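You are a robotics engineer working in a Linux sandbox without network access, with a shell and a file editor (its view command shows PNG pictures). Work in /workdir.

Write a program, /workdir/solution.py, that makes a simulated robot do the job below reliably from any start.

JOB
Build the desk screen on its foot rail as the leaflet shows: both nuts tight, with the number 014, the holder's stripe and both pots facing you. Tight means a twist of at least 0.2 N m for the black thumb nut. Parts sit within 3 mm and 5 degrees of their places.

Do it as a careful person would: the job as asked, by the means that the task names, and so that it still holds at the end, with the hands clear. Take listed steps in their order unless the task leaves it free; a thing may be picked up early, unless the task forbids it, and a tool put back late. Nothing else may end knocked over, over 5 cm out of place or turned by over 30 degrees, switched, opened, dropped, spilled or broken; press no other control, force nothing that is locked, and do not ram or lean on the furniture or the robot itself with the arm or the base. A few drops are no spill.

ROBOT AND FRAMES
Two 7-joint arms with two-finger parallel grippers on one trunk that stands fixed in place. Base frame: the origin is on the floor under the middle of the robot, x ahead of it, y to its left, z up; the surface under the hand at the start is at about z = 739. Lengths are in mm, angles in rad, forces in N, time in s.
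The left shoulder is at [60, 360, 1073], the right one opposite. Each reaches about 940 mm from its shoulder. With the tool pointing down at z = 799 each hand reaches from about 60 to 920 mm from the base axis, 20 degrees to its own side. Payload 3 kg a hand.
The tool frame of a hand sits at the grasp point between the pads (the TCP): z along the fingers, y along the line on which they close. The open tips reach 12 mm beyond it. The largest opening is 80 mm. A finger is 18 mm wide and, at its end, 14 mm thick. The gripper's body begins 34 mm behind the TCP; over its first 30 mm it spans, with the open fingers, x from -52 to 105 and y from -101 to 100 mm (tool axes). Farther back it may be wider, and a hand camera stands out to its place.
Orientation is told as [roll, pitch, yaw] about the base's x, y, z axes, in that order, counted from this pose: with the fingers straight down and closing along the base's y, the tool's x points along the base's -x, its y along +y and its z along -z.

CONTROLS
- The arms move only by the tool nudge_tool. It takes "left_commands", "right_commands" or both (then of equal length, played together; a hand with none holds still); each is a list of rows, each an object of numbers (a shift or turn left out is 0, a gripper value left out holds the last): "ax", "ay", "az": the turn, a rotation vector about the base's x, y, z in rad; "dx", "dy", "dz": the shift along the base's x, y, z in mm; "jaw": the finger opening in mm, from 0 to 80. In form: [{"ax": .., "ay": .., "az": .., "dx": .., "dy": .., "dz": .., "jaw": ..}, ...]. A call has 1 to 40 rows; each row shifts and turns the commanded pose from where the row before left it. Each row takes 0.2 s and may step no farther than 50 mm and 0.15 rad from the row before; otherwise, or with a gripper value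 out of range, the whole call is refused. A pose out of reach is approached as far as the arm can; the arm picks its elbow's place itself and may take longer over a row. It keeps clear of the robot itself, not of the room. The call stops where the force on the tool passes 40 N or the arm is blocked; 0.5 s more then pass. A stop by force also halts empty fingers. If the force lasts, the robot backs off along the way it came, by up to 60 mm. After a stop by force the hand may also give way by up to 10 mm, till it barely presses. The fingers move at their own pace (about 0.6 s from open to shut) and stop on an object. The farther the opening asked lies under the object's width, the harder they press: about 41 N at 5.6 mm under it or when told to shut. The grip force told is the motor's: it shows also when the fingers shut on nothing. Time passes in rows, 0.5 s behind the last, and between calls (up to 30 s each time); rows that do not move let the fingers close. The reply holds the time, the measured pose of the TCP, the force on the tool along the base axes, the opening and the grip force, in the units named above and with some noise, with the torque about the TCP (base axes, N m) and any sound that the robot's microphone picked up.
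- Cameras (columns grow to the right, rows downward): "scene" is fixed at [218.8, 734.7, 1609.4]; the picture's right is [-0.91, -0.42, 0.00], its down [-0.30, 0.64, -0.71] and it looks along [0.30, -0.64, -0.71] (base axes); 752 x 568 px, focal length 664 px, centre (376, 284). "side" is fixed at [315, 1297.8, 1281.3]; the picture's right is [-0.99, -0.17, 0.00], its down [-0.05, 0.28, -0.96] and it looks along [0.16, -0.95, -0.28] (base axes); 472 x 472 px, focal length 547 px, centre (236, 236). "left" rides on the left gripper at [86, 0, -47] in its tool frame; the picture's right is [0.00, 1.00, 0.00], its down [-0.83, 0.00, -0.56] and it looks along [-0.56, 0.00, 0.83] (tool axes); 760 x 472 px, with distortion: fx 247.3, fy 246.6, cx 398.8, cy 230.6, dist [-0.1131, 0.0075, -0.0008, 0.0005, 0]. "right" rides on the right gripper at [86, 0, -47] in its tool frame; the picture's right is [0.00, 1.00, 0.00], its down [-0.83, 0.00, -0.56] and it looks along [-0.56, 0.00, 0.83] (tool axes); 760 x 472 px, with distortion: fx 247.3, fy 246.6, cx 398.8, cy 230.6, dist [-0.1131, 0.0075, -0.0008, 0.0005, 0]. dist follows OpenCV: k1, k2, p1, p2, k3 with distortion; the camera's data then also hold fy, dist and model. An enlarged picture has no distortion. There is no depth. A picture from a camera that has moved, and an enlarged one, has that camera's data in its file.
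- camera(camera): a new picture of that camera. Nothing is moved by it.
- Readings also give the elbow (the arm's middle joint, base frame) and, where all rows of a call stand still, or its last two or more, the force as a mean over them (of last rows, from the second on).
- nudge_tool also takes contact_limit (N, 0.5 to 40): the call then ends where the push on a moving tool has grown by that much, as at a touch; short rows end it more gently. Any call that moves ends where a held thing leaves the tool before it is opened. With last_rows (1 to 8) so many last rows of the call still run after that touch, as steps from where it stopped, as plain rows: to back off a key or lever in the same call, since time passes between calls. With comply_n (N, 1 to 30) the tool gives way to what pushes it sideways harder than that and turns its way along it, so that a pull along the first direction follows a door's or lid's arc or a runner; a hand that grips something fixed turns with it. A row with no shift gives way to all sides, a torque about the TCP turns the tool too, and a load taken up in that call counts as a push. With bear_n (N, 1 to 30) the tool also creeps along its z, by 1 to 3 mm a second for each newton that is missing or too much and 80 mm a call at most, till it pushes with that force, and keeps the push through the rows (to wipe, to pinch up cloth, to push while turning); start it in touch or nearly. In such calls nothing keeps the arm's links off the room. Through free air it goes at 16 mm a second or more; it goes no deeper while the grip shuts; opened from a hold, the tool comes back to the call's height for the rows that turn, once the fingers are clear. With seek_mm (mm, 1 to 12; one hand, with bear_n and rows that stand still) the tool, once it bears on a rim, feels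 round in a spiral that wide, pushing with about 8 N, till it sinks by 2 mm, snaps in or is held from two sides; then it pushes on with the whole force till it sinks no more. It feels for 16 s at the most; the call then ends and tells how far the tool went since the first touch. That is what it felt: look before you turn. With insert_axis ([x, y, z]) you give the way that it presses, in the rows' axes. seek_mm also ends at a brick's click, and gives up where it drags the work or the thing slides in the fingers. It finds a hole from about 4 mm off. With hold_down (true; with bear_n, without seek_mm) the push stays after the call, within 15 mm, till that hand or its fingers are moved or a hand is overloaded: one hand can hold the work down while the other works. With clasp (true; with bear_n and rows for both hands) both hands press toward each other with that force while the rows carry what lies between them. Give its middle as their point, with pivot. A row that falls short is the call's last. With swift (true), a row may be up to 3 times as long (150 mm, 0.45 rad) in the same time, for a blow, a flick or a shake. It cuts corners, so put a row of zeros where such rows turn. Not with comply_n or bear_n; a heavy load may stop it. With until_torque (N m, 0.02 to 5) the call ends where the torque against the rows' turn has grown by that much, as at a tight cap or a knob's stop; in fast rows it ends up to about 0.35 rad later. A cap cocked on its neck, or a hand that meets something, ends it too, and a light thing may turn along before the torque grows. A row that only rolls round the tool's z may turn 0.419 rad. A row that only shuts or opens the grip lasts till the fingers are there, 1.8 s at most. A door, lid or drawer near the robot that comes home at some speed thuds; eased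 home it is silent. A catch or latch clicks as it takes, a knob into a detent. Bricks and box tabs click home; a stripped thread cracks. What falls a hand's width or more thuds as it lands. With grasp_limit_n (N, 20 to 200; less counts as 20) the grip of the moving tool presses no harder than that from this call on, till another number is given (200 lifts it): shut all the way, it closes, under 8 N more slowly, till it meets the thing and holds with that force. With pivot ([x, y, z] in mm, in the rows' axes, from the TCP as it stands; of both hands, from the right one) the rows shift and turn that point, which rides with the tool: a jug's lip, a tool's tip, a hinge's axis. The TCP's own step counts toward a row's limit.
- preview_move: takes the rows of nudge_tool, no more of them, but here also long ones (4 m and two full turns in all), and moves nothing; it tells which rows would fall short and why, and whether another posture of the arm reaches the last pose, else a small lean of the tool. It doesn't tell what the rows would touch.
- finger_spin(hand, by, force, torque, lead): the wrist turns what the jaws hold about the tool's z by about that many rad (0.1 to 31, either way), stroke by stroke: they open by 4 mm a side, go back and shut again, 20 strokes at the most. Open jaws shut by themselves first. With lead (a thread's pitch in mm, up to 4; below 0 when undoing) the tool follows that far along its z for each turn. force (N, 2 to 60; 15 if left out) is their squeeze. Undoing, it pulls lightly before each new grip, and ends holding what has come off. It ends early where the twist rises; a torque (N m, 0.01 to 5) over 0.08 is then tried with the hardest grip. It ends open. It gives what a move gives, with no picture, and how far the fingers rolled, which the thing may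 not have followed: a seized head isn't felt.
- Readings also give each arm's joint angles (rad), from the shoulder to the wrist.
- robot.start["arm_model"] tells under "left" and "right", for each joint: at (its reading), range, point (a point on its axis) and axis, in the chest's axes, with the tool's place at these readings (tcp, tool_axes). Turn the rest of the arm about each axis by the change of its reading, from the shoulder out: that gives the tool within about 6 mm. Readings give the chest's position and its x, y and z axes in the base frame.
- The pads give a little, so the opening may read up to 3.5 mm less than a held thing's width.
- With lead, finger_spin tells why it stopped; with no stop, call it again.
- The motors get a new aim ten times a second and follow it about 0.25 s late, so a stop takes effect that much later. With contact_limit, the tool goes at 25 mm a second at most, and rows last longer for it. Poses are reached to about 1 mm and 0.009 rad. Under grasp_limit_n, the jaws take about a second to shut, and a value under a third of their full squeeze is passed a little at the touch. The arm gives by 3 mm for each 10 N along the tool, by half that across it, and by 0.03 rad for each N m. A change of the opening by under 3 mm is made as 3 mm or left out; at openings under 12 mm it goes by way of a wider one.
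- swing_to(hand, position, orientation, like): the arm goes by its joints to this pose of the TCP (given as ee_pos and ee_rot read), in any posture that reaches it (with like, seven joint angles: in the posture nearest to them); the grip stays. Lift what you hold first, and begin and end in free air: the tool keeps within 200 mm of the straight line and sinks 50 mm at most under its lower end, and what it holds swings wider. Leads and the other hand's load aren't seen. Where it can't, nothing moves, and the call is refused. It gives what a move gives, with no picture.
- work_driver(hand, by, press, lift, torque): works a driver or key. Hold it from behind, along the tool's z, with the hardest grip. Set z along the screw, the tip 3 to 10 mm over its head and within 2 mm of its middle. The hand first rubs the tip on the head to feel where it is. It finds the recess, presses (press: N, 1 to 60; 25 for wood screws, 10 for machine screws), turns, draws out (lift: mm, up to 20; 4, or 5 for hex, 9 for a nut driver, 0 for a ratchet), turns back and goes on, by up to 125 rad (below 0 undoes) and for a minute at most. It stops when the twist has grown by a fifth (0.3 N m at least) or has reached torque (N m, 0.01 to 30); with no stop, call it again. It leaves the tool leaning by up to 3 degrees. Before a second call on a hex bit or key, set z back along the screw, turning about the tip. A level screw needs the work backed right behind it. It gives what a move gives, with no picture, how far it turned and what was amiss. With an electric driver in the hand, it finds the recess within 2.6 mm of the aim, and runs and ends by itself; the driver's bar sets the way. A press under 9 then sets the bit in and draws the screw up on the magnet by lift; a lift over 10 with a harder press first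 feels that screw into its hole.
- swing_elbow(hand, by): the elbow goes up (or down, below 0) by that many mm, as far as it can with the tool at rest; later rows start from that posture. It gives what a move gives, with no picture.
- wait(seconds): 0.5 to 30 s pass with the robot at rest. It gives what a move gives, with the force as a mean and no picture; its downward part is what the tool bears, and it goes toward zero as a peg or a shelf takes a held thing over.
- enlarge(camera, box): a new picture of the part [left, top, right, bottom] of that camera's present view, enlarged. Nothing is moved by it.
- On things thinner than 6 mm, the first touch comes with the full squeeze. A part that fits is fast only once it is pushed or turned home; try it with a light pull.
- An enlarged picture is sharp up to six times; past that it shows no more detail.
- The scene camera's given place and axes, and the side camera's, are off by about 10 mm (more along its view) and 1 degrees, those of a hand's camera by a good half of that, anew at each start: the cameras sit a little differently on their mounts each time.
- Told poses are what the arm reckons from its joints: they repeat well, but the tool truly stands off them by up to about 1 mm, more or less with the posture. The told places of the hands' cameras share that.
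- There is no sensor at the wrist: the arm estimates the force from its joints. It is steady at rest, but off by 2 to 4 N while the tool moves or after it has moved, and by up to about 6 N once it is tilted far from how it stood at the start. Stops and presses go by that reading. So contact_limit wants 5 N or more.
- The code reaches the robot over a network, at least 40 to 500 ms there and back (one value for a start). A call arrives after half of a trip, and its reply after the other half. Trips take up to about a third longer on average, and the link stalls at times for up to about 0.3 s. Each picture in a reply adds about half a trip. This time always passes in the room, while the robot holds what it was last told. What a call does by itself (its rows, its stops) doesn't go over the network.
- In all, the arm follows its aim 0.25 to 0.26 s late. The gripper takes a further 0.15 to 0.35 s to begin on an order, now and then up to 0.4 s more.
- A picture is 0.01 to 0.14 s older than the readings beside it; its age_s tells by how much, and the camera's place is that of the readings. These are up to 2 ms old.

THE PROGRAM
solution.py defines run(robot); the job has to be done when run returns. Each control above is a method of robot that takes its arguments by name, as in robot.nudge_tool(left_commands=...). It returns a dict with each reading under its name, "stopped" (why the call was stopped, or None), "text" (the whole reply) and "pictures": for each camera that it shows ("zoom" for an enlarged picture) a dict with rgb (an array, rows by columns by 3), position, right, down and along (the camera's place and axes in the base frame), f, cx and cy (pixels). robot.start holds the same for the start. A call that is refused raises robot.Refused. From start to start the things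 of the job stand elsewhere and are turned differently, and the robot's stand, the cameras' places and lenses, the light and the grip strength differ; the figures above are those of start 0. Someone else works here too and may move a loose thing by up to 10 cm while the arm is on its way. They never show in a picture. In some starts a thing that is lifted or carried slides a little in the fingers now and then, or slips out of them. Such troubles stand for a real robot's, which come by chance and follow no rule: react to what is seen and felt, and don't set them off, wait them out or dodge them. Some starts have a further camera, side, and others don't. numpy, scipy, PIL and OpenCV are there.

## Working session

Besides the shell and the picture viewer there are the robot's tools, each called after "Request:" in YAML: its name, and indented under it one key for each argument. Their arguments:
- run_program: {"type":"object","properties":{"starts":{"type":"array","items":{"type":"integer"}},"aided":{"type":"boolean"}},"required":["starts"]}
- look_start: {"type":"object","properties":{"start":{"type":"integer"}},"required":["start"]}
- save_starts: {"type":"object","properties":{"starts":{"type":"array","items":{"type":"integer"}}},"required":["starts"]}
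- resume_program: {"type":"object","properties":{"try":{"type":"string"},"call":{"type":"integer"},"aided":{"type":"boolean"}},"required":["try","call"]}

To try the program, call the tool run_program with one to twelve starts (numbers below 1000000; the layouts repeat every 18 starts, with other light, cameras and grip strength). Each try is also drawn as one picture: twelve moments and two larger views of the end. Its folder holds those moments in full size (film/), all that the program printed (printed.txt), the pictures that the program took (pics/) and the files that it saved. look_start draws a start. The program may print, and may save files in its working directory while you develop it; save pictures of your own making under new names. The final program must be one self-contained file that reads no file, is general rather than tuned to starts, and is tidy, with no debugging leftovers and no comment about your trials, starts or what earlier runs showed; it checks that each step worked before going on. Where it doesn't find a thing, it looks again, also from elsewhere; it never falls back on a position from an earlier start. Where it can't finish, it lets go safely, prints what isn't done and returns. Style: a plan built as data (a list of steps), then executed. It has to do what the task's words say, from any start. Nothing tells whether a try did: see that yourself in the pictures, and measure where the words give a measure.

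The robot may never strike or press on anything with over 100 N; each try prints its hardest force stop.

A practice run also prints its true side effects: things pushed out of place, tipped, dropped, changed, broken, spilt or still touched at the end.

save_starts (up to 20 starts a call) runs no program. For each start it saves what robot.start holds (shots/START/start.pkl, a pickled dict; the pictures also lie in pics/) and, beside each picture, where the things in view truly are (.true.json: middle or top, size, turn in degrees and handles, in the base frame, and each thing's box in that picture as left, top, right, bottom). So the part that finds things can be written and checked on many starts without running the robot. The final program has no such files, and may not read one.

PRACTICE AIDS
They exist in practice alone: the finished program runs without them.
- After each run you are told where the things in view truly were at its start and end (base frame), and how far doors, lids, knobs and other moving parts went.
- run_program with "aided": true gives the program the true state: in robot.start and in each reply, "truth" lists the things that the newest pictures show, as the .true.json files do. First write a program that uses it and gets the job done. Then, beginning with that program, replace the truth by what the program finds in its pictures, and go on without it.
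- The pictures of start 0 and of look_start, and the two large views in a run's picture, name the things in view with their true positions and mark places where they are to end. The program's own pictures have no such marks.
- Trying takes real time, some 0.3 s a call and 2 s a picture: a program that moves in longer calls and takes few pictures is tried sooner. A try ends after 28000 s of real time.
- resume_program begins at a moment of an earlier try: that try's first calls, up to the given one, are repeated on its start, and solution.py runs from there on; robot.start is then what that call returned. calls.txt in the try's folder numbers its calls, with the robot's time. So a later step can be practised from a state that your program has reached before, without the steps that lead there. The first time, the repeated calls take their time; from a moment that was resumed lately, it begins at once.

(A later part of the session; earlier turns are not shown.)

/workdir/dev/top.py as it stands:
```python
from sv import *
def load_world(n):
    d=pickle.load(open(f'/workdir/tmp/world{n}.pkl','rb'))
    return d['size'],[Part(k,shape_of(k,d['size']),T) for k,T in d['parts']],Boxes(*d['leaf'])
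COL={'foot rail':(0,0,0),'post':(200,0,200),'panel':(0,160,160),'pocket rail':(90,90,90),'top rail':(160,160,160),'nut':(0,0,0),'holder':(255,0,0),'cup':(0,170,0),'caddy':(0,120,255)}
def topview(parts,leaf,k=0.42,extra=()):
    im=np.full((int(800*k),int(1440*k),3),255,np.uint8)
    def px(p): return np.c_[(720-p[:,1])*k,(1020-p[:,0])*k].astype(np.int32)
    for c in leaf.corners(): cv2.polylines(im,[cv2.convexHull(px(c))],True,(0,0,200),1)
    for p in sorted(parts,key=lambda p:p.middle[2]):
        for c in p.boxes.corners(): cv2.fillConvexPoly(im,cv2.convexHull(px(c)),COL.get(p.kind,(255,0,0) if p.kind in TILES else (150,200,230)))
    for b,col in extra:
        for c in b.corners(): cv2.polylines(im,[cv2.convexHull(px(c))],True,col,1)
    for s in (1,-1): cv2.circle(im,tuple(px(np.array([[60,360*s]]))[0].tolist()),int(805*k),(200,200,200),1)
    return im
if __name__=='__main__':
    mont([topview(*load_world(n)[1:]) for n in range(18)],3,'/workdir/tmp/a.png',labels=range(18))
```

```bash
cd /workdir/dev; cat src/60_plan.py; cat src/80_run.py; cat hooks.py
```

```text
# ---------------------------------------------------------------- planning grips, ways and viewpoints

BACK = 45.0   # how far from a grip the hand begins to go straight in
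HOVER = 25.0  # how far over its seat a part is held to be looked at
TRUNK = Boxes.spanning([(-150, -250, 0), (140, 250, 1700)])


@dataclass
class Carry:
    """One move of a part by one hand, to its seat or to a spot on the table."""
    part: Part
    hand: Hand
    grip: int
    goal: np.ndarray
    seats: bool
    cost: float


class Planner:
    def __init__(self, world, hands):
        self.world, self.hands = world, hands
        self.random, self.all_grips, self.failed = np.random.default_rng(0), {}, []

    def grips(self, part):
        if part.kind not in self.all_grips:
            self.all_grips[part.kind] = Grips(part.kind, part.shape, self.world.size)
        return self.all_grips[part.kind]

    def place_of(self, step):
        return self.world.foot.pose @ pose(self.world.size * np.array(step.place))

    def built(self, steps):
        """The boxes of the parts that those steps put in."""
        shapes = {part.kind: part.shape for part in self.world.parts}
        return Boxes.join(shapes[step.kind].boxes.at(self.place_of(step)) for step in steps)

    def rate(self, part, poses, obstacles, rise=BACK, care=1.0):
        """The cost of taking or leaving the part at each pose with each hand and grip; endless where it can't be done."""
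        grips, poses = self.grips(part), np.reshape(poses, (-1, 4, 4))
        tools = poses[:, None] @ grips.tools
        result = np.full((len(poses), len(self.hands), len(grips.tools)), np.inf)
        p, g = np.nonzero((tools[..., 2, 2] < -0.3) & (np.abs(tools[..., 2, 1]) < 0.75))
        tools, solid = tools[p, g], Boxes.join([obstacles, TRUNK])
        gaps = np.minimum(hands_at(tools, grips.widths[g] + 8, BACK).gaps(solid, 25.0),
                          hands_at(shifted(tools, rise * Z), grips.widths[g]).gaps(solid, 25.0)).reshape(-1, FINGERS + 4)
        fingers, body = gaps[:, :FINGERS].min(1) - 0.7, gaps[:, FINGERS:].min(1) - 3
        lever = np.linalg.norm((tools[:, :3, 3] - transformed(poses[p], part.shape.middle[None])[:, 0])[:, :2], axis=1)
        cost = grips.costs[g] + care * (2 * np.arccos(np.minimum(-tools[:, 2, 2], 1)) ** 2 + lever / 120)
        cost += np.exp(-np.abs(fingers) / 2) + 3 * np.exp(-np.abs(body) / 4)
        p, g, tools, cost = (item[(fingers > 0) & (body > 0)] for item in (p, g, tools, cost))
        for k, hand in enumerate(self.hands):
            joints, room = hand.chain.reach(tools)
            able = room > 0.05
            if able.any():
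                ends = np.concatenate([tools[able], tools[able] @ pose(-BACK * Z), shifted(tools[able], rise * Z)])
                postures, room = hand.chain.solve(ends, np.tile(joints[able], (3, 1)), 8)
                links = hand.chain.link_boxes(postures).gaps(obstacles, 25.0).reshape(3, -1, 3).min((0, 2))
                room = room.reshape(3, -1).min(0)
                strain = 12 * np.maximum(0.4 - room, 0) ** 2 + 2 * np.exp(-np.abs(links) / 8)
                strain += 0.04 * (joints[able, 6] - Chain.EASY[6]) ** 2 + 0.3 * joints[able, 0] ** 2
                strain += sum(2.0 * (np.abs(tools[able] - tool) < (0.3, 0.3, 0.3, 15)).all((1, 2))
                              for culprit, tool in self.failed if culprit is hand)
                result[p[able], k, g[able]] = np.where((room > 0.05) & (links > 0), cost[able] + strain, np.inf)
        return result.reshape(len(poses), -1)

    def rate_pick(self, part, without=()):
        """The costs of taking the part from where it is; endless if another loose part lies on it."""
        others = Boxes.join(other.boxes for other in self.world.loose if other not in (part, *without))
        lifted = part.shape.boxes.at([shifted(part.pose, rise * Z) for rise in (0, 10, 25, BACK)])
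        gaps = lifted.gaps(others).reshape(4, -1).min(1)
        covered = gaps.min() < min(gaps[0], 0) - 4
        return self.rate(part, part.pose, self.world.obstacles((part, *without))) + (np.inf if covered else 0)

    def rate_seat(self, part, step, without=()):
        """The costs of seating the part when the step's turn has come; endless if a loose part is in its way."""
        place, rise = self.place_of(step), step.depth * self.world.size + HOVER
        others = Boxes.join(other.boxes for other in self.world.loose if other not in (part, *without))
        blocked = part.shape.boxes.at([shifted(place, up * Z) for up in np.linspace(0, rise, 6)]).gaps(others).min() < 1.5
        obstacles = Boxes.join([self.world.obstacles((part, *without)), self.built(PLAN[:PLAN.index(step)])])
        costs = self.rate(part, like_poses(part.kind, place), obstacles, rise, care=2.0)
        if part.kind == "nut":
            costs[:, np.tile(self.grips(part).tools[:, 2, 2] > -0.99, len(self.hands))] = np.inf
        return costs + (np.inf if blocked else 0)

    def spots(self, part, count):
        """Poses for the part on bare stretches of the table, and what speaks against each."""
        world, shape, found = self.world, part.shape, []
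        others = Boxes.join([self.built(PLAN), world.leaflets] + [other.boxes for other in world.known if other is not part])
        heights = others.corners()[..., 2] - world.table
        room = CELL * ndimage.distance_transform_edt(world.bare & ~footprint(others[heights.min(1) < 50]))
        ups = RESTS.get(part.kind, FACES) if part.pose[2, 2] < 0.8 else (Z,)
        for up in ups:
            rest = resting(shape, up, 0, (0, 0), world.table)
            tall, height = footprint(others[heights.max(1) > 42]), 2 * np.abs(up) @ shape.hull.half[0]
            for other in world.loose:
                tall[cells_of(other.middle)] |= other is not part and height > 42
            yaws = self.random.uniform(-np.pi, np.pi, 16000)
            yaws[::2] = rotvec(world.foot.pose[:3, :3])[2] + np.round(yaws[::2] * 4 / np.pi) * np.pi / 4
            poses = np.tile(np.eye(4), (len(yaws), 1, 1))
            poses[:, :3, :3] = Rotation.from_rotvec(np.outer(yaws, Z)).as_matrix()
            poses[:, :2, 3] = places = self.random.uniform((330, -520), (800, 520), (len(yaws), 2))
            corners = apply(rest, shape.hull.corners()[0])
            outline = np.unique(np.linspace(corners[:, None], corners, 9)[..., :2].reshape(-1, 2).round(), axis=0)
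            clear = room[cells_of(outline @ poses[:, :2, :2].transpose(0, 2, 1) + places[:, None])].min(1)
            open_air = CELL * ndimage.distance_transform_edt(~tall)[cells_of(places)]
            against = np.maximum(1 - clear / 40, 0) * 2 + np.maximum(1 - open_air / 140, 0) * 4
            against += np.linalg.norm((places - (520, 0)) / (400, 1000), axis=1)
            against += tippy(shape, rest) * (1 + np.abs(places[:, 1]) / 300)
            order = np.argsort(against + self.random.random(len(yaws)) * 3)
            found += [(poses[k] @ rest, against[k]) for k in order[clear[order] > 12][:count // len(ups)]]
        return np.reshape([T for T, _ in found], (-1, 4, 4)), np.array([against for _, against in found])

    def route(self, part, step, aside=False):
        """The first carry of the best series that brings the part to its seat; with aside, by way of the table."""
        holders = [hand for hand in self.hands if hand.load is part]
        count = len(self.grips(part).tools)
        if holders:
            start = np.full((1, len(self.hands) * count), np.inf)
            start[0, self.hands.index(holders[0]) * count + holders[0].grip] = 0
        else:
            start = self.rate_pick(part)
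        if not np.isfinite(start.min()):
            return None
        ends = self.rate_seat(part, step, self.world.loose if aside else ())
        spots, against = np.zeros((0, 4, 4)), np.zeros(0)
        if aside or (start + ends).min() > start.min() + ends.min() + 4 or holders and not np.isfinite(ends.min()):
            spots, against = self.spots(part, 60 if part.kind == "nut" else 150)
        obstacles = Boxes.join([self.world.obstacles([part]), self.built(PLAN[:PLAN.index(step)]).grown(5)])
        costs = np.concatenate([start, *([self.rate(part, spots, obstacles)] if len(spots) else []), ends])
        edges = np.array([(row + costs).min(1) for row in costs]) + np.r_[np.inf, against, np.zeros(len(ends))] + 3
        seats = slice(1 + len(spots), None)
        if aside or holders:
            edges[1:, seats] = np.minimum(edges[1:, seats], 40)
        if aside:
            edges[0, seats] = np.inf
        ahead = np.r_[np.full(1 + len(spots), np.inf), np.zeros(len(ends))]
        for _ in range(3):
            ahead = np.minimum(ahead, (edges + ahead).min(1))
        node = (edges[0] + ahead).argmin()
        if not np.isfinite(edges[0, node] + ahead[node]):
            return None
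        hand, grip = divmod((costs[0] + costs[node]).argmin(), count)
        goal = np.concatenate([spots, like_poses(part.kind, self.place_of(step))])[node - 1]
        return Carry(part, self.hands[hand], grip, goal, node > len(spots), edges[0, node] + ahead[node])

    def blocker(self, part, step):
        """The loose part that keeps this one from being taken or from being seated, if there is one."""
        others = [other for other in self.world.loose if other is not part]
        for costs, place in ((lambda gone: self.rate_pick(part, gone), part.pose),
                             (lambda gone: self.rate_seat(part, step, gone), self.place_of(step))):
            if not np.isfinite(costs(()).min()):
                others.sort(key=lambda other: other.boxes.gaps(part.shape.hull.at(place), 300.0).min())
                for count, other in enumerate(others):
                    if np.isfinite(costs(others[:count + 1]).min()):
                        return other

    def shut_in(self, part, step):
        """Whether the step will make the part so hard to take that it is better put elsewhere first."""
        bare = self.world.obstacles(self.world.loose)
        now, then = (self.rate(part, part.pose, Boxes.join([bare, self.built(steps).grown(2)])) for steps in ([], [step]))
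        if not then.min() > now.min() + 1:
            return False
        ends = self.rate_seat(part, LAST_STEP[part.kind], self.world.loose)
        return (then + ends).min() > now.min() + ends.min() + 3

    def _clearance(self, hand, tools, joints, obstacles, opening=None):
        boxes = [hands_at(tools, opening or hand.width)]
        if hand.load:
            boxes.append(hand.load.shape.boxes.at(tools @ inverse(hand.grasp)))
        gaps = [some.gaps(Boxes.join([obstacles, TRUNK]), 30.0) for some in boxes]
        gaps.append(hand.chain.link_boxes(joints).gaps(obstacles, 30.0))
        return np.min([gap.reshape(len(tools), -1).min(1) for gap in gaps], axis=0)

    def _around(self, hand):
        """What a hand has to keep clear of on its way."""
        world = self.world.obstacles([hand.load])
        return Boxes.join([world, world[0].grown(28)] + [other.boxes.grown(25) for other in self.hands if other is not hand])

    def _exits(self, hand, T, joints, obstacles, margin, opening=None):
        """Places in free air that the tool reaches from T in a straight line: (effort, pose, posture)."""
        inward, exits = unit((hand.chain.shoulder - T[:3, 3]) * (1, 1, 0)), []
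        lengths = np.arange(0, 421, 20)
        for way in np.unique(unit([Z, 2 * Z + inward, -T[:3, 2], Z + 2 * inward]).round(1), axis=0):
            tools = np.array([shifted(T, length * way) for length in lengths])
            postures, room = hand.chain.solve(tools, np.tile(joints, (len(tools), 1)), 10)
            gaps = self._clearance(hand, tools, postures, obstacles, opening)
            free = np.logical_and.accumulate((lengths == 0) | (room >= 0.02) & (gaps > min(gaps[0] - 1, 6)))
            exits += [(lengths[k] * (1.5 - way[2] / 2), tools[k], postures[k]) for k in np.nonzero(free & (gaps > margin))[0][::3]]
        return exits

    def way(self, hand, goal, opening=None):
        """A way to the goal through free air: the tool's poses and the postures at its stages, or None."""
        (posture,), (room,) = hand.chain.reach(goal[None])
        obstacles = self._around(hand)
        for margin in (20, 8) if room >= 0 else ():
            pairs = itertools.product(self._exits(hand, hand.aim, hand.joints, obstacles, margin),
                                      self._exits(hand, goal, posture, obstacles, margin, opening))
            pairs = sorted(pairs, key=lambda pair: pair[0][0] + pair[1][0] + apart(pair[0][1], pair[1][1])[0])
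            for bulge, ((_, first, a), (_, last, b)) in itertools.product((0, 0.5), pairs[:30] + pairs[30::4]):
                share = np.linspace(0, 1, 2 + int(np.abs(b - a) @ (30, 30, 30, 25, 15, 15, 10)))[:, None]
                postures = a + share * (b - a) - bulge * np.sin(np.pi * share) * np.eye(7)[1]
                tools = hand.chain.forward(postures)[0]
                if all(self._clearance(hand, tools[::n], postures[::n], obstacles, opening).min() > margin - 4 for n in (5, 1)):
                    tools[0], tools[-1] = first, last
                    stages = np.unique(np.linspace(0, len(tools) - 1, 2 + len(tools) // 45 + 3 * (bulge > 0)).astype(int))
                    return tools[stages], postures[stages]

    def viewpoints(self, hand, points, screens, facing, earlier):
        """Tool poses from which the hand's camera sees the points, the best first: near by, looking along the
        axis facing, and from another side than the earlier views."""
        target, tools, sights = points.mean(0), [], []
        for yaw, dip, distance in itertools.product(np.arange(-7, 9) * np.pi / 8, (0.42, 0.7, 0.95, 1.2), (190, 270, 380)):
            R, sight = pointing(yaw, min(0, dip - 0.7)), distance * turn(yaw * Z) @ turn(dip * Y) @ X
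            tools.append(pose(target - sight - R @ hand.mount[:3, 3], R))
            sights.append(sight)
        joints, room = hand.chain.reach(np.array(tools))
        tools, sights, joints = (np.array(item)[room > 0.15] for item in (tools, sights, joints))
        if not len(tools):
            return []
        score = 4 * np.array([1 - screens.hide(target - sight, points).mean() for sight in sights])
        score += 1.5 * np.abs(unit(sights) @ facing) - np.linalg.norm(sights, axis=1) / 250
        score -= 0.15 * np.abs(joints - hand.joints).max(1)
        for view in earlier:
            score -= 8 * np.maximum(unit(sights) @ unit(target - view.eye) - 0.65, 0)
        free = self._clearance(hand, tools, joints, self._around(hand), OPEN) > 22
        return tools[free][np.argsort(-score[free])]
def run(robot):
    builder = Builder(robot)
    builder.survey()
    for number, step in enumerate(PLAN):
        if not builder.perform(step):
            print("Not done:", ", ".join(step.name for step in PLAN[number:]))
            break
    for hand in builder.hands:
        builder.park(hand)
# dev hooks: logging and overlays
import time, pickle, os, traceback
np.set_printoptions(precision=1,suppress=True,linewidth=220)
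_log=open('log.txt','w'); _state=dict(n=0,t=0.0,calls=0,t0=time.time(),views=[],b=None)
_print=print
def log(*a): _print('[%4.0f c%d]'%(_state['t'],_state['calls']),*a,file=_log,flush=True)
def print(*a): log('PRINT',*a); _print(*a)
def _delta(A,B):
    D=inverse(A)@B; return np.r_[D[:3,3],rotvec(D[:3,:3])*1000]
def _overlay(views,items,tag):
    ims=[]
    for v in views:
        im=np.clip(v.rgb[...,::-1]*1.4,0,255).astype(np.uint8).copy()
        for k,(shape,T) in enumerate(items):
            if T is None: continue
            q,_,seen=shape.outline(apply(inverse(T),v.eye),shape.edges); Q=apply(T,q[seen]); Q=Q[~v.screens.hide(v.eye,Q)]
            px,d=v.project(Q)
            for u,w in px[v.shows(px,d)]: cv2.circle(im,(int(u*16),int(w*16)),8,[(0,0,255),(255,0,255),(255,255,0)][k%3],-1,cv2.LINE_AA,4)
        ims.append(cv2.resize(im,(760,472)))
    if not ims: return ''
    ims+=[0*ims[0]]*(-len(ims)%min(3,len(ims)))
    name='o%03d_%s.jpg'%(_state['n'],tag.replace(' ','')); _state['n']+=1
    cv2.imwrite(name,np.vstack([np.hstack(ims[i:i+3]) for i in range(0,len(ims),3)])); 
    b=_state['b']
    pickle.dump(dict(views=[dict(rgb=cv2.imencode('.jpg',v.rgb,[1,95,cv2.IMWRITE_JPEG_SAMPLING_FACTOR,cv2.IMWRITE_JPEG_SAMPLING_FACTOR_444])[1],f=v.f,centre=v.centre,camera=getattr(v,'camera0',v.camera),tool=v.tool,hand=v.hand,screens=(v.screens.middle,v.screens.axes,v.screens.half)) for v in views],world=_state.get('before'),after=_world(b)),open(name[:-4]+'.pkl','wb'))
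    return name[:4]
def _world(b):
    w=b.world
    return dict(size=w.size,table=w.table,greys=w.greys,leaf=(w.leaflets.middle,w.leaflets.axes,w.leaflets.half),parts=[(p.kind,p.pose,p.merit,p.fixed) for p in w.parts],
      hands=[(h.mount,h.pose,w.parts.index(h.load) if h.load else None,h.grip,h.grasp,h.jaw,h.joints,h.width) for h in b.hands])
def _wrap(cls,name):
    def deco(f):
        old=getattr(cls,name); setattr(cls,name,lambda *a,**k:f(old,*a,**k))
    return deco
class _Robot:
    def __init__(s,r): s.r=r; s.start=r.start; s.Refused=r.Refused
    def __getattr__(s,k):
        def call(**a):
            _state['calls']+=1
            try: out=getattr(s.r,k)(**a)
            except s.Refused as e: log('REFUSED',k,str(e)[:200]); raise
            t=_state['t']; _state['t']=out.get('t',t)
            if k=='swing_to':
                e=np.abs(np.array(out[a['hand']+'_joint angles'])-a['like']).max()
                if e>0.12 or VERB: log('   swing',a['hand'],'dt %.1f err %.2f'%(_state['t']-t,e))
            extra=[l for l in out['text'].split('\n') if l and not l.startswith(('left_','right_','chest','t:','stopped','hardest','stops so'))] if k not in('enlarge','camera') else []
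            if out.get('stopped') or extra:
                h='left' if 'left_commands' in a or a.get('hand')=='left' else 'right'
                log('   stop',k,h,str(out.get('stopped'))[:90],'F',np.array(out[h+'_ft_force']),'M',np.array(out[h+'_torque'])*1000,'w',out[h+'_gripper_width'],' '.join(extra)[:200])
            return out
        return call
VERB=False
_search_pose=search_pose
def search_pose(shape,T,views,*a,**k):
    f=_search_pose(shape,T,views,*a,**k); _state['fit']=f; _state['fitviews']=views
    log('   search merit %.2f n %d'%(f.merit,f.samples),_delta(T@pose(shape.middle),f.pose@pose(shape.middle)),'sd',np.sqrt(np.diag(f.doubt))*[1,1,1,1e3,1e3,1e3]); return f
@_wrap(Hand,'snap')
def _(old,s,box):
    v=old(s,box); v.camera0=v.camera; _state['views'].append(v); return v
@_wrap(Builder,'survey')
def _(old,s):
    _state['b']=s; _state['before']=_world(s); old(s); w=s.world
    n=_overlay([v for v in _state['views'] if v.f<460][-12:],[(p.shape,p.pose) for p in w.known],'survey'); _state['views']=[]
    log('survey',n,'size %.3f table %.1f'%(w.size,w.table),[h.calibrated for h in s.hands],' '.join('%s%s%.0f%s'%(p.kind[:2]+p.kind[-1],'!' if p.pose is None else ':',100*p.merit,'' if p.pose is None else p.middle[:2].round().astype(int)) for p in w.parts if not p.fixed))
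@_wrap(Finder,'study')
def _(old,s,part,others):
    T,m=old(s,part,others); log('  study',part.kind,'merit %.2f'%m,_delta(part.pose@pose(part.shape.middle),T@pose(part.shape.middle)),'low %.1f'%(lowest(part.shape,T)-s.survey.table),_overlay(s.survey.views,[(part.shape,T)],'study '+part.kind)); return T,m
@_wrap(Builder,'inspect')
def _(old,s,*a):
    _state['before']=_world(s); _state['views']=[]; return old(s,*a)
@_wrap(Builder,'align')
def _(old,s,view,seat,joint):
    r=old(s,view,seat,joint); _state['seat']=seat; _state['shifts'].append(r); return r
@_wrap(Builder,'sight')
def _(old,s,hand,step=None):
    _state['before']=_world(s); _state['seat']=None; _state['shifts']=[]; part=hand.load; r=old(s,hand,step); seat=_state['seat']
    log('  sight off %.1f'%r,'shifts',*_state['shifts'],_overlay(_state['fitviews'],[(part.shape,_state['fit'].pose)]+([(seat.shape,seat.pose)] if seat else []),'sight '+part.kind)); return r
@_wrap(Builder,'pick')
def _(old,s,c):
    _state['before']=_world(s); _state['fit']=None
    try: old(s,c)
    finally: log('  picked w %.1f'%c.hand.width,'F',c.hand.force,_overlay(_state['fitviews'],[(c.part.shape,_state['fit'].pose)],'pre '+c.part.kind) if _state['fit'] else '')
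@_wrap(Builder,'bring')
def _(old,s,hand,goal,**k):
    part=hand.load; r=old(s,hand,goal,**k); log('   bring',r,_delta(goal,part.pose),'F',hand.force,'M',(hand.torque*1000).round()); return r
@_wrap(Builder,'slide_in')
def _(old,s,hand,goal,*a):
    part=hand.load; r=old(s,hand,goal,*a); log('  slide_in',r,_delta(goal,part.pose)); return r
@_wrap(Builder,'screw')
def _(old,s,hand,goal):
    part=hand.load
    try: return old(s,hand,goal)
    finally: log('  screwed: tcp over goal %.1f'%(hand.pose[2,3]-goal[2,3]),'M',hand.torque*1000)
@_wrap(Builder,'carry_out')
def _(old,s,c,step):
    g=s.planner.grips(c.part); a,b=c.part.pose@g.tools[c.grip],c.goal@g.tools[c.grip]
    tilt=lambda T:np.degrees(np.arccos(np.clip(-T[2,2],-1,1)))
    log('CARRY %s: %s from %s %s w%.1f tilt %.0f>%.0f at %s cost %.1f %s'%(step.name,c.part.kind,c.part.middle.round(),c.hand.name,g.widths[c.grip],tilt(a),tilt(b),g.tools[c.grip][:3,3].round(),c.cost,'SEAT' if c.seats else 'to %s up %s'%(c.goal[:2,3].round(),c.goal[2,:3].round())))
    return old(s,c,step)
@_wrap(Builder,'next_move')
def _(old,s,step):
    pickle.dump((_world(s),s.world.bare if s.world.bare is None else np.packbits(s.world.bare)),open('state%d.pkl'%_state['calls'],'wb')); log('MOVE',step.name,'real %.0f cpu %.0f'%(time.time()-_state['t0'],time.process_time())); return old(s,step)
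_run=run
STOP_AFTER=None; RESUME=None
def run(robot):
    robot=_Robot(robot)
    if STOP_AFTER: 
        old=Builder.perform; Builder.perform=lambda s,step: PLAN.index(step)<STOP_AFTER and old(s,step)
    if RESUME:
        name,call=RESUME; now=robot.start; robot.start=pickle.load(open(f'/workdir/runs/{name}/first.pkl','rb')); _state['calls']=call
        d,bare=pickle.load(open(f'/workdir/runs/{name}/state{call}.pkl','rb')); survey=Builder.survey
        def restore(s):
            Builder.survey=survey; _state['b']=s; w=s.world; s.surveys=1
            w.size,w.table,w.greys,w.leaflets=d['size'],d['table'],d['greys'],Boxes(*d['leaf']); w.bare=np.unpackbits(bare)[:CELLS.prod()].reshape(CELLS)>0
            w.parts=[Part(k,shape_of(k,w.size),T,m,f) for k,T,m,f in d['parts']]; w.foot=w.parts[0]
            for h,(mount,_,load,grip,grasp,jaw,_,_) in zip(s.hands,d['hands']):
                h.read(now); h.aim,h.mount,h.calibrated,h.grip,h.grasp,h.jaw=h.pose,mount,True,grip,grasp,jaw; h.load=None if load is None else w.parts[load]
        Builder.survey=restore
    pickle.dump({k:({c:{**p,'rgb':np.zeros(p['rgb'].shape[:2]+(0,),np.uint8)} for c,p in v.items()} if k=='pictures' else v) for k,v in robot.start.items()},open('first.pkl','wb'))
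    try: _run(robot)
    except Exception: log(traceback.format_exc()); _print('CRASH',traceback.format_exc()[-400:])
    log('END real %.0f cpu %.0f'%(time.time()-_state['t0'],time.process_time()))
    if _state['b']: pickle.dump(_world(_state['b']),open('final.pkl','wb'))
```

```bash
cd /workdir/dev; cat src/70_skills.py; cat fake.py ed.py build.sh all.sh
```

```text
# ---------------------------------------------------------------- looking, carrying and fitting

SURVEY_HEIGHT = 1160.0
STATIONS = [((480, 60, 0), (480, -480, 0)), ((480, 270, 0), (480, -270, 0)), ((480, 480, 0), (480, -60, 0)),
            ((640, 500, -90), (620, -30, 90)), ((660, 260, -90), (660, -260, 90)),
            ((620, 30, -90), (640, -500, 90))]  # x, y and yaw of the left and the right hand
NUT_PITCH, NUT_TORQUE = 1.0, 0.35


class Trouble(Exception):
    """A move or a check has failed."""


class Builder:
    def __init__(self, robot):
        self.hands = [Hand(robot, name) for name in ("left", "right")]
        self.world, self.surveys = World(), 0
        self.planner = Planner(self.world, self.hands)

    def other(self, hand):
        return self.hands[hand is self.hands[0]]

    # ---- moving

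    def check_hold(self, hand):
        part = hand.load
        if part and not -3.8 < hand.width - max(5, self.planner.grips(part).widths[hand.grip]) < 2.5:
            hand.load = part.pose = None
            raise Trouble(f"the {part.kind} isn't between the fingers as it should be")

    def check_move(self, hand):
        self.check_hold(hand)
        if hand.stopped:
            raise Trouble(f"the {hand.name} arm stopped: {hand.stopped}")

    def go(self, hand, *path, **options):
        """A move that should meet nothing."""
        hand.move(*path, **options)
        self.check_move(hand)

    def travel(self, hand, goal, jaw=None):
        """Goes to the goal round all that is known. False if there is no way."""
        jaw = None if hand.load else jaw or OPEN
        way = self.planner.way(hand, goal, jaw)
        if way is None:
            return False
        stages, postures = way
        if apart(hand.aim, stages[0])[0] > 1:
            self.go(hand, stages[0], stride=35)
        if jaw and abs(jaw - hand.jaw) > 1:
            hand.set_jaw(jaw)
        for stage, joints in zip(stages[1:], postures[1:]):
            hand.swing(stage, joints)
            self.check_move(hand)
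        self.go(hand, goal, goal, stride=35)
        return True

    def reach(self, hand, goal, jaw=None):
        self.park(self.other(hand))
        if not self.travel(hand, goal, jaw):
            raise Trouble(f"the {hand.name} hand finds no free way")

    def park(self, hand):
        if apart(hand.aim, hand.parking)[0] > 10 and not self.travel(hand, hand.parking):
            raise Trouble(f"the {hand.name} hand finds no way to stand clear")

    def bring(self, hand, goal, **options):
        """Moves what the hand holds straight to the goal. False if it was stopped."""
        arrived = hand.move(goal @ inverse(hand.load.pose) @ hand.aim, **options)
        self.check_hold(hand)
        return arrived

    # ---- looking

    def survey(self):
        """Looks the table over with both hands' cameras, each time from other places."""
        if self.surveys and self.world.foot:
            for hand in self.hands:
                self.park(hand)
        elif not self.surveys:
            move_together({hand: pose((*hand.pose[:2, 3], SURVEY_HEIGHT), DOWN) for hand in self.hands})
        views, shift = [], self.planner.random.uniform((-60, -50, -20), (20, 50, 20)) * (self.surveys > 0)
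        for station in STATIONS:
            move_together({hand: pose(shift + (x, y, SURVEY_HEIGHT), pointing(np.radians(yaw)))
                           for hand, (x, y, yaw) in zip(self.hands, station)})
            for hand in self.hands:
                hand.calibrate()
                views.append(hand.snap([185, 35, 615, 302]))
        move_together({hand: hand.parking for hand in self.hands})
        self.surveys += 1
        self.world.take_stock(views)
        for hand, view in zip(self.hands, views[-2:]):
            hand.mount = inverse(view.tool) @ view.camera

    def watch(self, hand, points, screens, facing, count=2):
        """Close views of the points from different sides."""
        views = []
        for _ in range(count):
            if any(self.travel(hand, tool) for tool in self.planner.viewpoints(hand, points, screens, facing, views)[:3]):
                views.append(hand.look(points))
        return views

    def inspect(self, part):
        """Makes sure from near by where and how a loose part lies."""
        world, screens = self.world, self.world.screens(part)
        hand = min(self.hands, key=lambda hand: np.linalg.norm(hand.chain.shoulder - part.middle))
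        self.park(self.other(hand))
        views = self.watch(hand, apply(part.pose, thinned(part.shape.edges, 60)[:, :3]), screens, part.pose[:3, 1])
        if views:
            T, merit = Finder(Survey(views, world.table, world.greys)).study(part, screens)
            part.pose = T if merit > 0.25 else None
        if part.pose is None:
            raise Trouble(f"the {part.kind} isn't where it was")

    def seat_of(self, step, part):
        """The part that takes this one nearest to the free hand, and the point where they meet."""
        side = next((-hand.side for hand in self.hands if hand.load), 1)
        joints = apply(part.pose, self.world.size * np.array(step.joint) * [(k, 1, 1) for k in SIDES])
        joint = joints[np.argmax(side * joints[:, 1])]
        seats = [other for other in self.world.known if other.fixed and other.kind == step.seat]
        return min(seats, key=lambda seat: np.linalg.norm(seat.middle - joint)), joint

    def align(self, view, seat, joint):
        """Shifts a view so that it shows the seat where that is known to be."""
        leeway = (1.5, 1.5, 1.2, 0.003, 0.003, 0.7 / seat.shape.hull.half[0, 0])
        fit = fit_pose(seat.shape, seat.pose, [view], 3.5, leeway, self.world.screens(seat))
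        shift = (joint - apply(fit.pose @ inverse(seat.pose), joint)) * (fit.merit > 0.3)
        view.camera, view.screens = shifted(view.camera, shift), view.screens.at(pose(shift))
        return shift

    def sight(self, hand, step=None):
        """Finds with both hands' cameras how the held part stands to its seat. Gives how far off it was."""
        part = hand.load
        seat, joint = self.seat_of(step, part) if step else (part, part.middle)
        points = np.concatenate([apply(thing.pose, thing.shape.edges[:, :3]) for thing in (part, seat)])
        points = thinned(points[np.linalg.norm(points - joint, axis=1) < 85], 80)
        screens = Boxes.join([hand.boxes] + [other.opaque for other in self.world.known if other not in (part, seat)])
        views = self.watch(self.other(hand), points, screens, hand.pose[:3, 1])
        for view in views:
            view.screens = Boxes.join([view.screens, hand.boxes])
        views.append(hand.look(points))
        expected = part.pose
        if step:
            expected = shifted(expected, [self.align(view, seat, joint) for view in views][-1])
        leeway = leeway_about(expected, hand.pose[:3, 1], 12, 1.5, 0.2, 0.005)
        fit = search_pose(part.shape, expected, views, leeway, self.world.screens(part), hand.grasp[:3, 3])
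        if fit.merit < 0.25:
            return 0.0
        corners = part.shape.hull.corners()[0]
        off = np.linalg.norm(apply(fit.pose, corners) - apply(part.pose, corners), axis=1).max()
        part.pose, hand.grasp = fit.pose, inverse(fit.pose) @ hand.pose
        return off

    # ---- taking and leaving

    def opening(self, part, tool, width):
        """The widest opening up to 12 mm a side that keeps the fingers off the other things."""
        openings = np.minimum(width + np.array([24, 18, 13, 8]), OPEN)
        boxes = hands_at(np.array([tool] * len(openings)), openings, BACK)
        gaps = boxes.gaps(self.world.obstacles([part])[1:], 4.0).reshape(len(openings), -1).min(1)
        return openings[np.argmax(gaps > gaps.max() - 0.5)]

    def pick(self, carry):
        hand, part, grips = carry.hand, carry.part, self.planner.grips(carry.part)
        grip = grips.tools[carry.grip]
        self.reach(hand, part.pose @ grip @ pose(-BACK * Z), self.opening(part, part.pose @ grip, grips.widths[carry.grip]))
        edges = part.shape.edges[:, :3]
        view = hand.look(apply(part.pose, edges[np.linalg.norm(edges - grip[:3, 3], axis=1) < 60]))
        fit = search_pose(part.shape, part.pose, [view], leeway_about(part.pose, Z, 3, 0.5, 0.02, 0.003), self.world.screens(part))
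        if fit.support < 0.3:
            part.pose = None
            raise Trouble(f"the {part.kind} isn't under the hand")
        part.pose = fit.pose
        self.go(hand, part.pose @ grip @ pose(-(BACK - 8) * Z))
        self.go(hand, part.pose @ grip, stride=5, contact_limit=10)
        hand.set_jaw(0, grasp_limit_n=30 if part.kind in POTS else 200)
        miss = inverse(part.pose @ grip) @ hand.pose
        hand.load, hand.grip = part, carry.grip
        hand.grasp = grip @ pose(miss[:3, 3] * (1, 0, 1), turn(rotvec(miss[:3, :3]) * Y))
        self.check_hold(hand)
        self.go(hand, *[shifted(hand.aim, rise * Z) for rise in (2, 5, 9, 14, 20, 30, BACK)])

    def release(self, hand):
        """Opens the fingers and draws them back."""
        part, hand.load = hand.load, None
        hand.set_jaw(self.opening(part, hand.pose, hand.width))
        self.go(hand, hand.aim @ pose(-BACK * Z), stride=12)

    def set_down(self, carry):
        hand, part = carry.hand, carry.part
        self.reach(hand, shifted(carry.goal, BACK * Z) @ hand.grasp)
        if tippy(part.shape, carry.goal):
            self.sight(hand)
        self.bring(hand, shifted(carry.goal, 8 * Z), stride=10, swing=0.05)
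        self.bring(hand, shifted(carry.goal, -3 * Z), stride=1.5, contact_limit=6)
        if part.pose[2, 3] - carry.goal[2, 3] < 3:
            landed = carry.goal
        else:
            landed = part.pose
        self.release(hand)
        part.pose = landed

    def slide_in(self, hand, goal, depth, rest):
        """Lowers the held part by feel. False if it is held up more than rest over the goal."""
        def height():
            return hand.load.pose[2, 3] - goal[2, 3]

        self.bring(hand, shifted(goal, (depth + 5) * Z), stride=8, swing=0.05)
        if not self.bring(hand, shifted(goal, (depth - 8) * Z), stride=2, contact_limit=7):
            return height() < rest
        if height() > 12:
            self.bring(hand, shifted(goal, 6 * Z), stride=5, contact_limit=14)
        self.bring(hand, shifted(goal, -3 * Z), stride=2, contact_limit=10)
        return height() < rest

    def seat(self, carry, step):
        hand, part, depth = carry.hand, carry.part, step.depth * self.world.size
        over = shifted(carry.goal, (depth + HOVER) * Z)
        self.reach(hand, over @ hand.grasp)
        for offsets in ([(0, 0)], [(0, 0), (1.5, 0), (-1.5, 0), (0, 1.5), (0, -1.5)]):
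            for _ in range(3):
                off = self.sight(hand, step)
                self.bring(hand, over, stride=8, swing=0.05)
                if off < 6:
                    break
            self.park(self.other(hand))
            for offset in offsets:
                if self.slide_in(hand, carry.goal @ pose((*offset, 0)), depth, depth - 3 if part.kind == "nut" else 3):
                    if part.kind == "nut":
                        self.screw(hand, carry.goal)
                    self.release(hand)
                    part.pose, part.fixed = carry.goal, True
                    return
                self.go(hand, shifted(hand.aim, (over[2, 3] - part.pose[2, 3]) * Z), stride=8)
        raise Trouble(f"the {part.kind} doesn't go in")

    def screw(self, hand, goal):
        """Runs the held nut down its stud and tightens it. Ends holding it."""
        nut, hand.load = hand.load, None
        for _ in range(3):
            hand.use("finger_spin", by=31, lead=NUT_PITCH, torque=NUT_TORQUE, force=35)
            if hand.stopped:
                break
        hand.set_jaw(0, grasp_limit_n=200)
        hand.load = nut
        before = hand.pose
        hand.move(hand.aim @ pose(R=turn(0.6 * Z)), swing=0.02, until_torque=NUT_TORQUE)
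        if not hand.stopped or apart(before, hand.pose)[1] > 0.5:
            print("nut not tight?")

    # ---- the steps

    def carry_out(self, carry, step):
        tool = self.planner.grips(carry.part).tools[carry.grip]
        suspect = carry.part.pose @ tool
        try:
            if not carry.hand.load:
                self.pick(carry)
            suspect = carry.goal @ tool
            if carry.seats:
                self.seat(carry, step)
            else:
                self.set_down(carry)
        except Trouble:
            self.planner.failed.append((carry.hand, suspect))
            raise

    def advance(self, part, step, aside=False, depth=0):
        """Takes the part one carry further, or else clears away what keeps it from that."""
        if not any(hand.load for hand in self.hands):
            self.inspect(part)
        carry = self.planner.route(part, step, aside)
        if carry:
            return self.carry_out(carry, step)
        blocker = self.planner.blocker(part, step) if depth < 3 else None
        if blocker is None:
            raise Trouble(f"there is no way to move the {part.kind}")
        self.advance(blocker, LAST_STEP[blocker.kind], True, depth + 1)

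    def next_move(self, step):
        """One move toward the end of the step."""
        world, planner = self.world, self.planner
        for hand in self.hands:
            if hand.load:
                own = hand.load.kind == step.kind
                return self.advance(hand.load, step if own else LAST_STEP[hand.load.kind], not own)
        if not any(part.kind == step.kind for part in world.loose):
            raise Trouble(f"no {step.kind} is in sight")
        part = min((part for part in world.loose if part.kind == step.kind),
                   key=lambda part: min(50, (planner.rate_pick(part) + planner.rate_seat(part, step)).min())
                   + min(50, planner.rate_pick(part).min()))
        for other in world.loose:
            if other is not part and planner.shut_in(other, step):
                return self.advance(other, LAST_STEP[other.kind], True)
        self.advance(part, step)

    def done(self, step):
        return any(part.fixed and part.kind == step.kind and apart(part.pose, self.planner.place_of(step))[0] < 5
                   for part in self.world.known)

    def recover(self):
        """Frees the empty hands, and looks the table over if both are empty."""
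        for hand in self.hands:
            if not hand.load and hand.jaw == 0:
                self.release(hand)
        if not any(hand.load for hand in self.hands):
            self.survey()

    def perform(self, step):
        """Works at the step till it is done. False if it gives up."""
        troubles, upset = 0, False
        for _ in range(25):
            if self.done(step) or troubles > 6:
                break
            try:
                if upset:
                    self.recover()
                upset = False
                self.next_move(step)
            except Trouble as trouble:
                print(f"{step.name}: {trouble}")
                troubles, upset = troubles + 1, True
        return self.done(step)
"""Kinematic stand-in for the robot, to test the planner offline."""
from top import *
from det import NAMES
def true_world(n):
    size,parts,L=load_world(n); tr=truth(n); table=parts[0].pose[2,3]
    out=[parts[0]]
    for kind in KIT+STANDS:
        if any(p.kind==kind for p in out): continue
        for t in [t for t in tr if t['name']==NAMES.get(kind,kind)]:
            sh=shape_of(kind,size); near=min([p for p in parts if p.kind==kind],key=lambda p:np.linalg.norm(p.middle-t['centre']))
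            if t['tilt']<1:
                T=pose(t['centre'],turn(np.radians(t['yaw'])*Z))@pose(-sh.hull.middle[0]); S=on_table(sh,T,table,2.5); T=T if S is None else S
            else:
                T=near.pose
                if kind=='holder' and t['tilt']<45 and np.cos(np.radians(t['yaw'])-np.arctan2(T[1,0],T[0,0]))<0: T=T@pose(R=turn(np.pi*Z))
            out.append(Part(kind,sh,T))
    out[0].fixed=True
    return size,table,out,L
class Robot:
    class Refused(Exception): pass
    def __init__(s,n):
        s.start=pickle.load(open(f'/workdir/shots/{n}/start.pkl','rb')); s.state={k:v for k,v in s.start.items()}; s.t=0; s.swings=0
    def set(s,h,T,q):
        s.state[h+'_ee_pos']=T[:3,3]; s.state[h+'_ee_rot']=Rotation.from_matrix(T[:3,:3]@DOWN.T).as_euler('xyz'); s.state[h+'_joint angles']=q
    def nudge_tool(s,left_commands=None,right_commands=None,**kw):
        s.state['stopped']='twist' if 'until_torque' in kw else None
        for h,rows in zip(s.b.hands,(left_commands,right_commands)):
            if not rows: continue
            s.t+=0.7+0.2*len(rows); T=h.aim.copy(); q=h.joints
            for r in rows[:3] if 'until_torque' in kw else rows:
                T=pose(T[:3,3]+[r['dx'],r['dy'],r['dz']],turn([r['ax'],r['ay'],r['az']])@T[:3,:3])
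                assert np.linalg.norm([r['dx'],r['dy'],r['dz']])<=50 and np.linalg.norm([r['ax'],r['ay'],r['az']])<=.15
                (q,),(room,)=h.chain.solve(T[None],q[None],6)
                if 'jaw' in r: s.state[h.name+'_gripper_width']=r['jaw'] or s.width
                if room<-0.5: T=h.chain.forward(q[None])[0][0]; print('   short',h.name,q); break
            s.set(h.name,T,q)
        return s.state
    def swing_to(s,hand,position,orientation,like):
        h=s.b.hands[hand=='right']; T=pose(position,Rotation.from_euler('xyz',orientation).as_matrix()@DOWN); s.swings+=1; s.t+=3
        s.set(hand,T,h.chain.solve(T[None],np.array([like]),10)[0][0]); return s.state
    def finger_spin(s,**k): s.state['stopped']='twist'; return s.state
class Fake(Builder):
    def survey(s): 
        if not s.surveys: move_together({h:h.parking for h in s.hands})
        s.surveys+=1
    def inspect(s,part):
        hand=min(s.hands,key=lambda hand: np.linalg.norm(hand.chain.shoulder-part.middle)); s.park(s.other(hand))
        v=s.watch(hand,apply(part.pose,thinned(part.shape.edges,60)[:,:3]),s.world.screens(part),part.pose[:3,1])
        if len(v)<2: print('   inspect views',len(v),part.kind)
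    def watch(s,*a,**k):
        v=Builder.watch(s,*a,**k)
        if len(v)<2: print('   views',len(v))
        return v
    def carry_out(s,c,step):
        g=s.planner.grips(c.part); a,b=c.part.pose@g.tools[c.grip],c.goal@g.tools[c.grip]; s.robot.width=g.widths[c.grip]
        tilt=lambda T:np.degrees(np.arccos(np.clip(-T[2,2],-1,1)))
        if not c.seats or c.cost>6.5 or VERBOSE: print('  %-11s %-11s %s w%.0f tilt %.0f>%.0f at %s cost %.1f %s'%(step.name,c.part.kind,c.hand.name[0],g.widths[c.grip],tilt(a),tilt(b),g.tools[c.grip][:3,3].round(),c.cost,'SEAT' if c.seats else 'to %s up %s'%(c.goal[:2,3].round(),c.goal[2,:3].round())),flush=True)
        if not c.seats: s.extra.append((c.part.shape.boxes.at(c.goal),(0,0,255)))
        Builder.carry_out(s,c,step)
VERBOSE=False
import lib
class V: 
    def __init__(s,h): s.camera=h.pose@h.mount; s.eye=s.camera[:3,3]; s.screens=Boxes()
Hand.look=lambda s,*a:V(s)
lib.search_pose=lambda shape,T,*a:Fit(T,1,1000)
lib.fit_pose=lambda shape,T,*a:Fit(T,1,1000)
def make(n):
    r=Robot(n); b=r.b=Fake(r); b.robot=r; w=b.world; w.size,w.table,w.parts,w.leaflets=true_world(n); w.foot=w.parts[0]; b.extra=[]
    f=f'/workdir/tmp/bare{n}.npy'
    if not os.path.exists(f):
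        S=Survey(survey(n),w.table); S.cover(w.leaflets)
        for p in w.parts: S.cover(p.boxes,p.shape.faces[:,6])
        np.save(f,S.bare_table(Boxes.join(p.boxes for p in w.loose if p.kind!='panel')))
    w.bare=np.load(f); b.survey(); return b
def go(n):
    t=time.time(); b=make(n); print('LAYOUT',n); first=[Part(p.kind,p.shape,p.pose) for p in b.world.parts]
    for step in PLAN:
        if not b.perform(step): print('  FAILED',step.name); break
    print('  cpu %.0f sim %.0f swings %d'%(time.time()-t,b.robot.t,b.robot.swings))
    cv2.imwrite(f'/workdir/tmp/plan{n}.png',topview(first,b.world.leaflets,extra=b.extra))
if __name__=='__main__':
    VERBOSE=len(sys.argv)==2
    for n in map(int,sys.argv[1:]): go(n)
def sub(f,a,b,n=1):
    import glob
    f=f if '/' in f or f.endswith('.py') else glob.glob(f'/workdir/dev/src/{f}*')[0]
    s=open(f).read(); assert s.count(a)>=1,(f,a); assert n!=1 or s.count(a)==1,('many',f,a); open(f,'w').write(s.replace(a,b))
def span(f,a,z,b):
    """replace from the start of a up to the start of z (z None: end)"""
    import glob
    f=f if '/' in f or f.endswith('.py') else glob.glob(f'/workdir/dev/src/{f}*')[0]
    s=open(f).read(); assert s.count(a)==1,(f,a,s.count(a)); i=s.index(a); j=len(s) if z is None else s.index(z,i+1); open(f,'w').write(s[:i]+b+s[j:])
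#!/bin/bash
# build.sh [extra files appended]
cd /workdir/dev; python3 - "$@" <<'P'
import glob,sys
parts=[open(f).read().strip('\n') for f in sorted(glob.glob('src/*.py'))+sys.argv[1:]]
open('/workdir/solution.py','w').write('\n\n\n'.join(parts)+'\n')
P
python3 -c "import ast;ast.parse(open('/workdir/solution.py').read())"; wc -l /workdir/solution.py
#!/bin/bash
# all.sh script : runs script on layouts 0..17 on two cores
cd /workdir/dev; export OMP_NUM_THREADS=1 OPENBLAS_NUM_THREADS=1
python3 $1 ${2:-0 1 2 3 4 5 6 7 8} > ../tmp/d0.txt 2>&1 & python3 $1 ${3:-9 10 11 12 13 14 15 16 17} > ../tmp/d1.txt 2>&1; wait; cat ../tmp/d0.txt ../tmp/d1.txt
```

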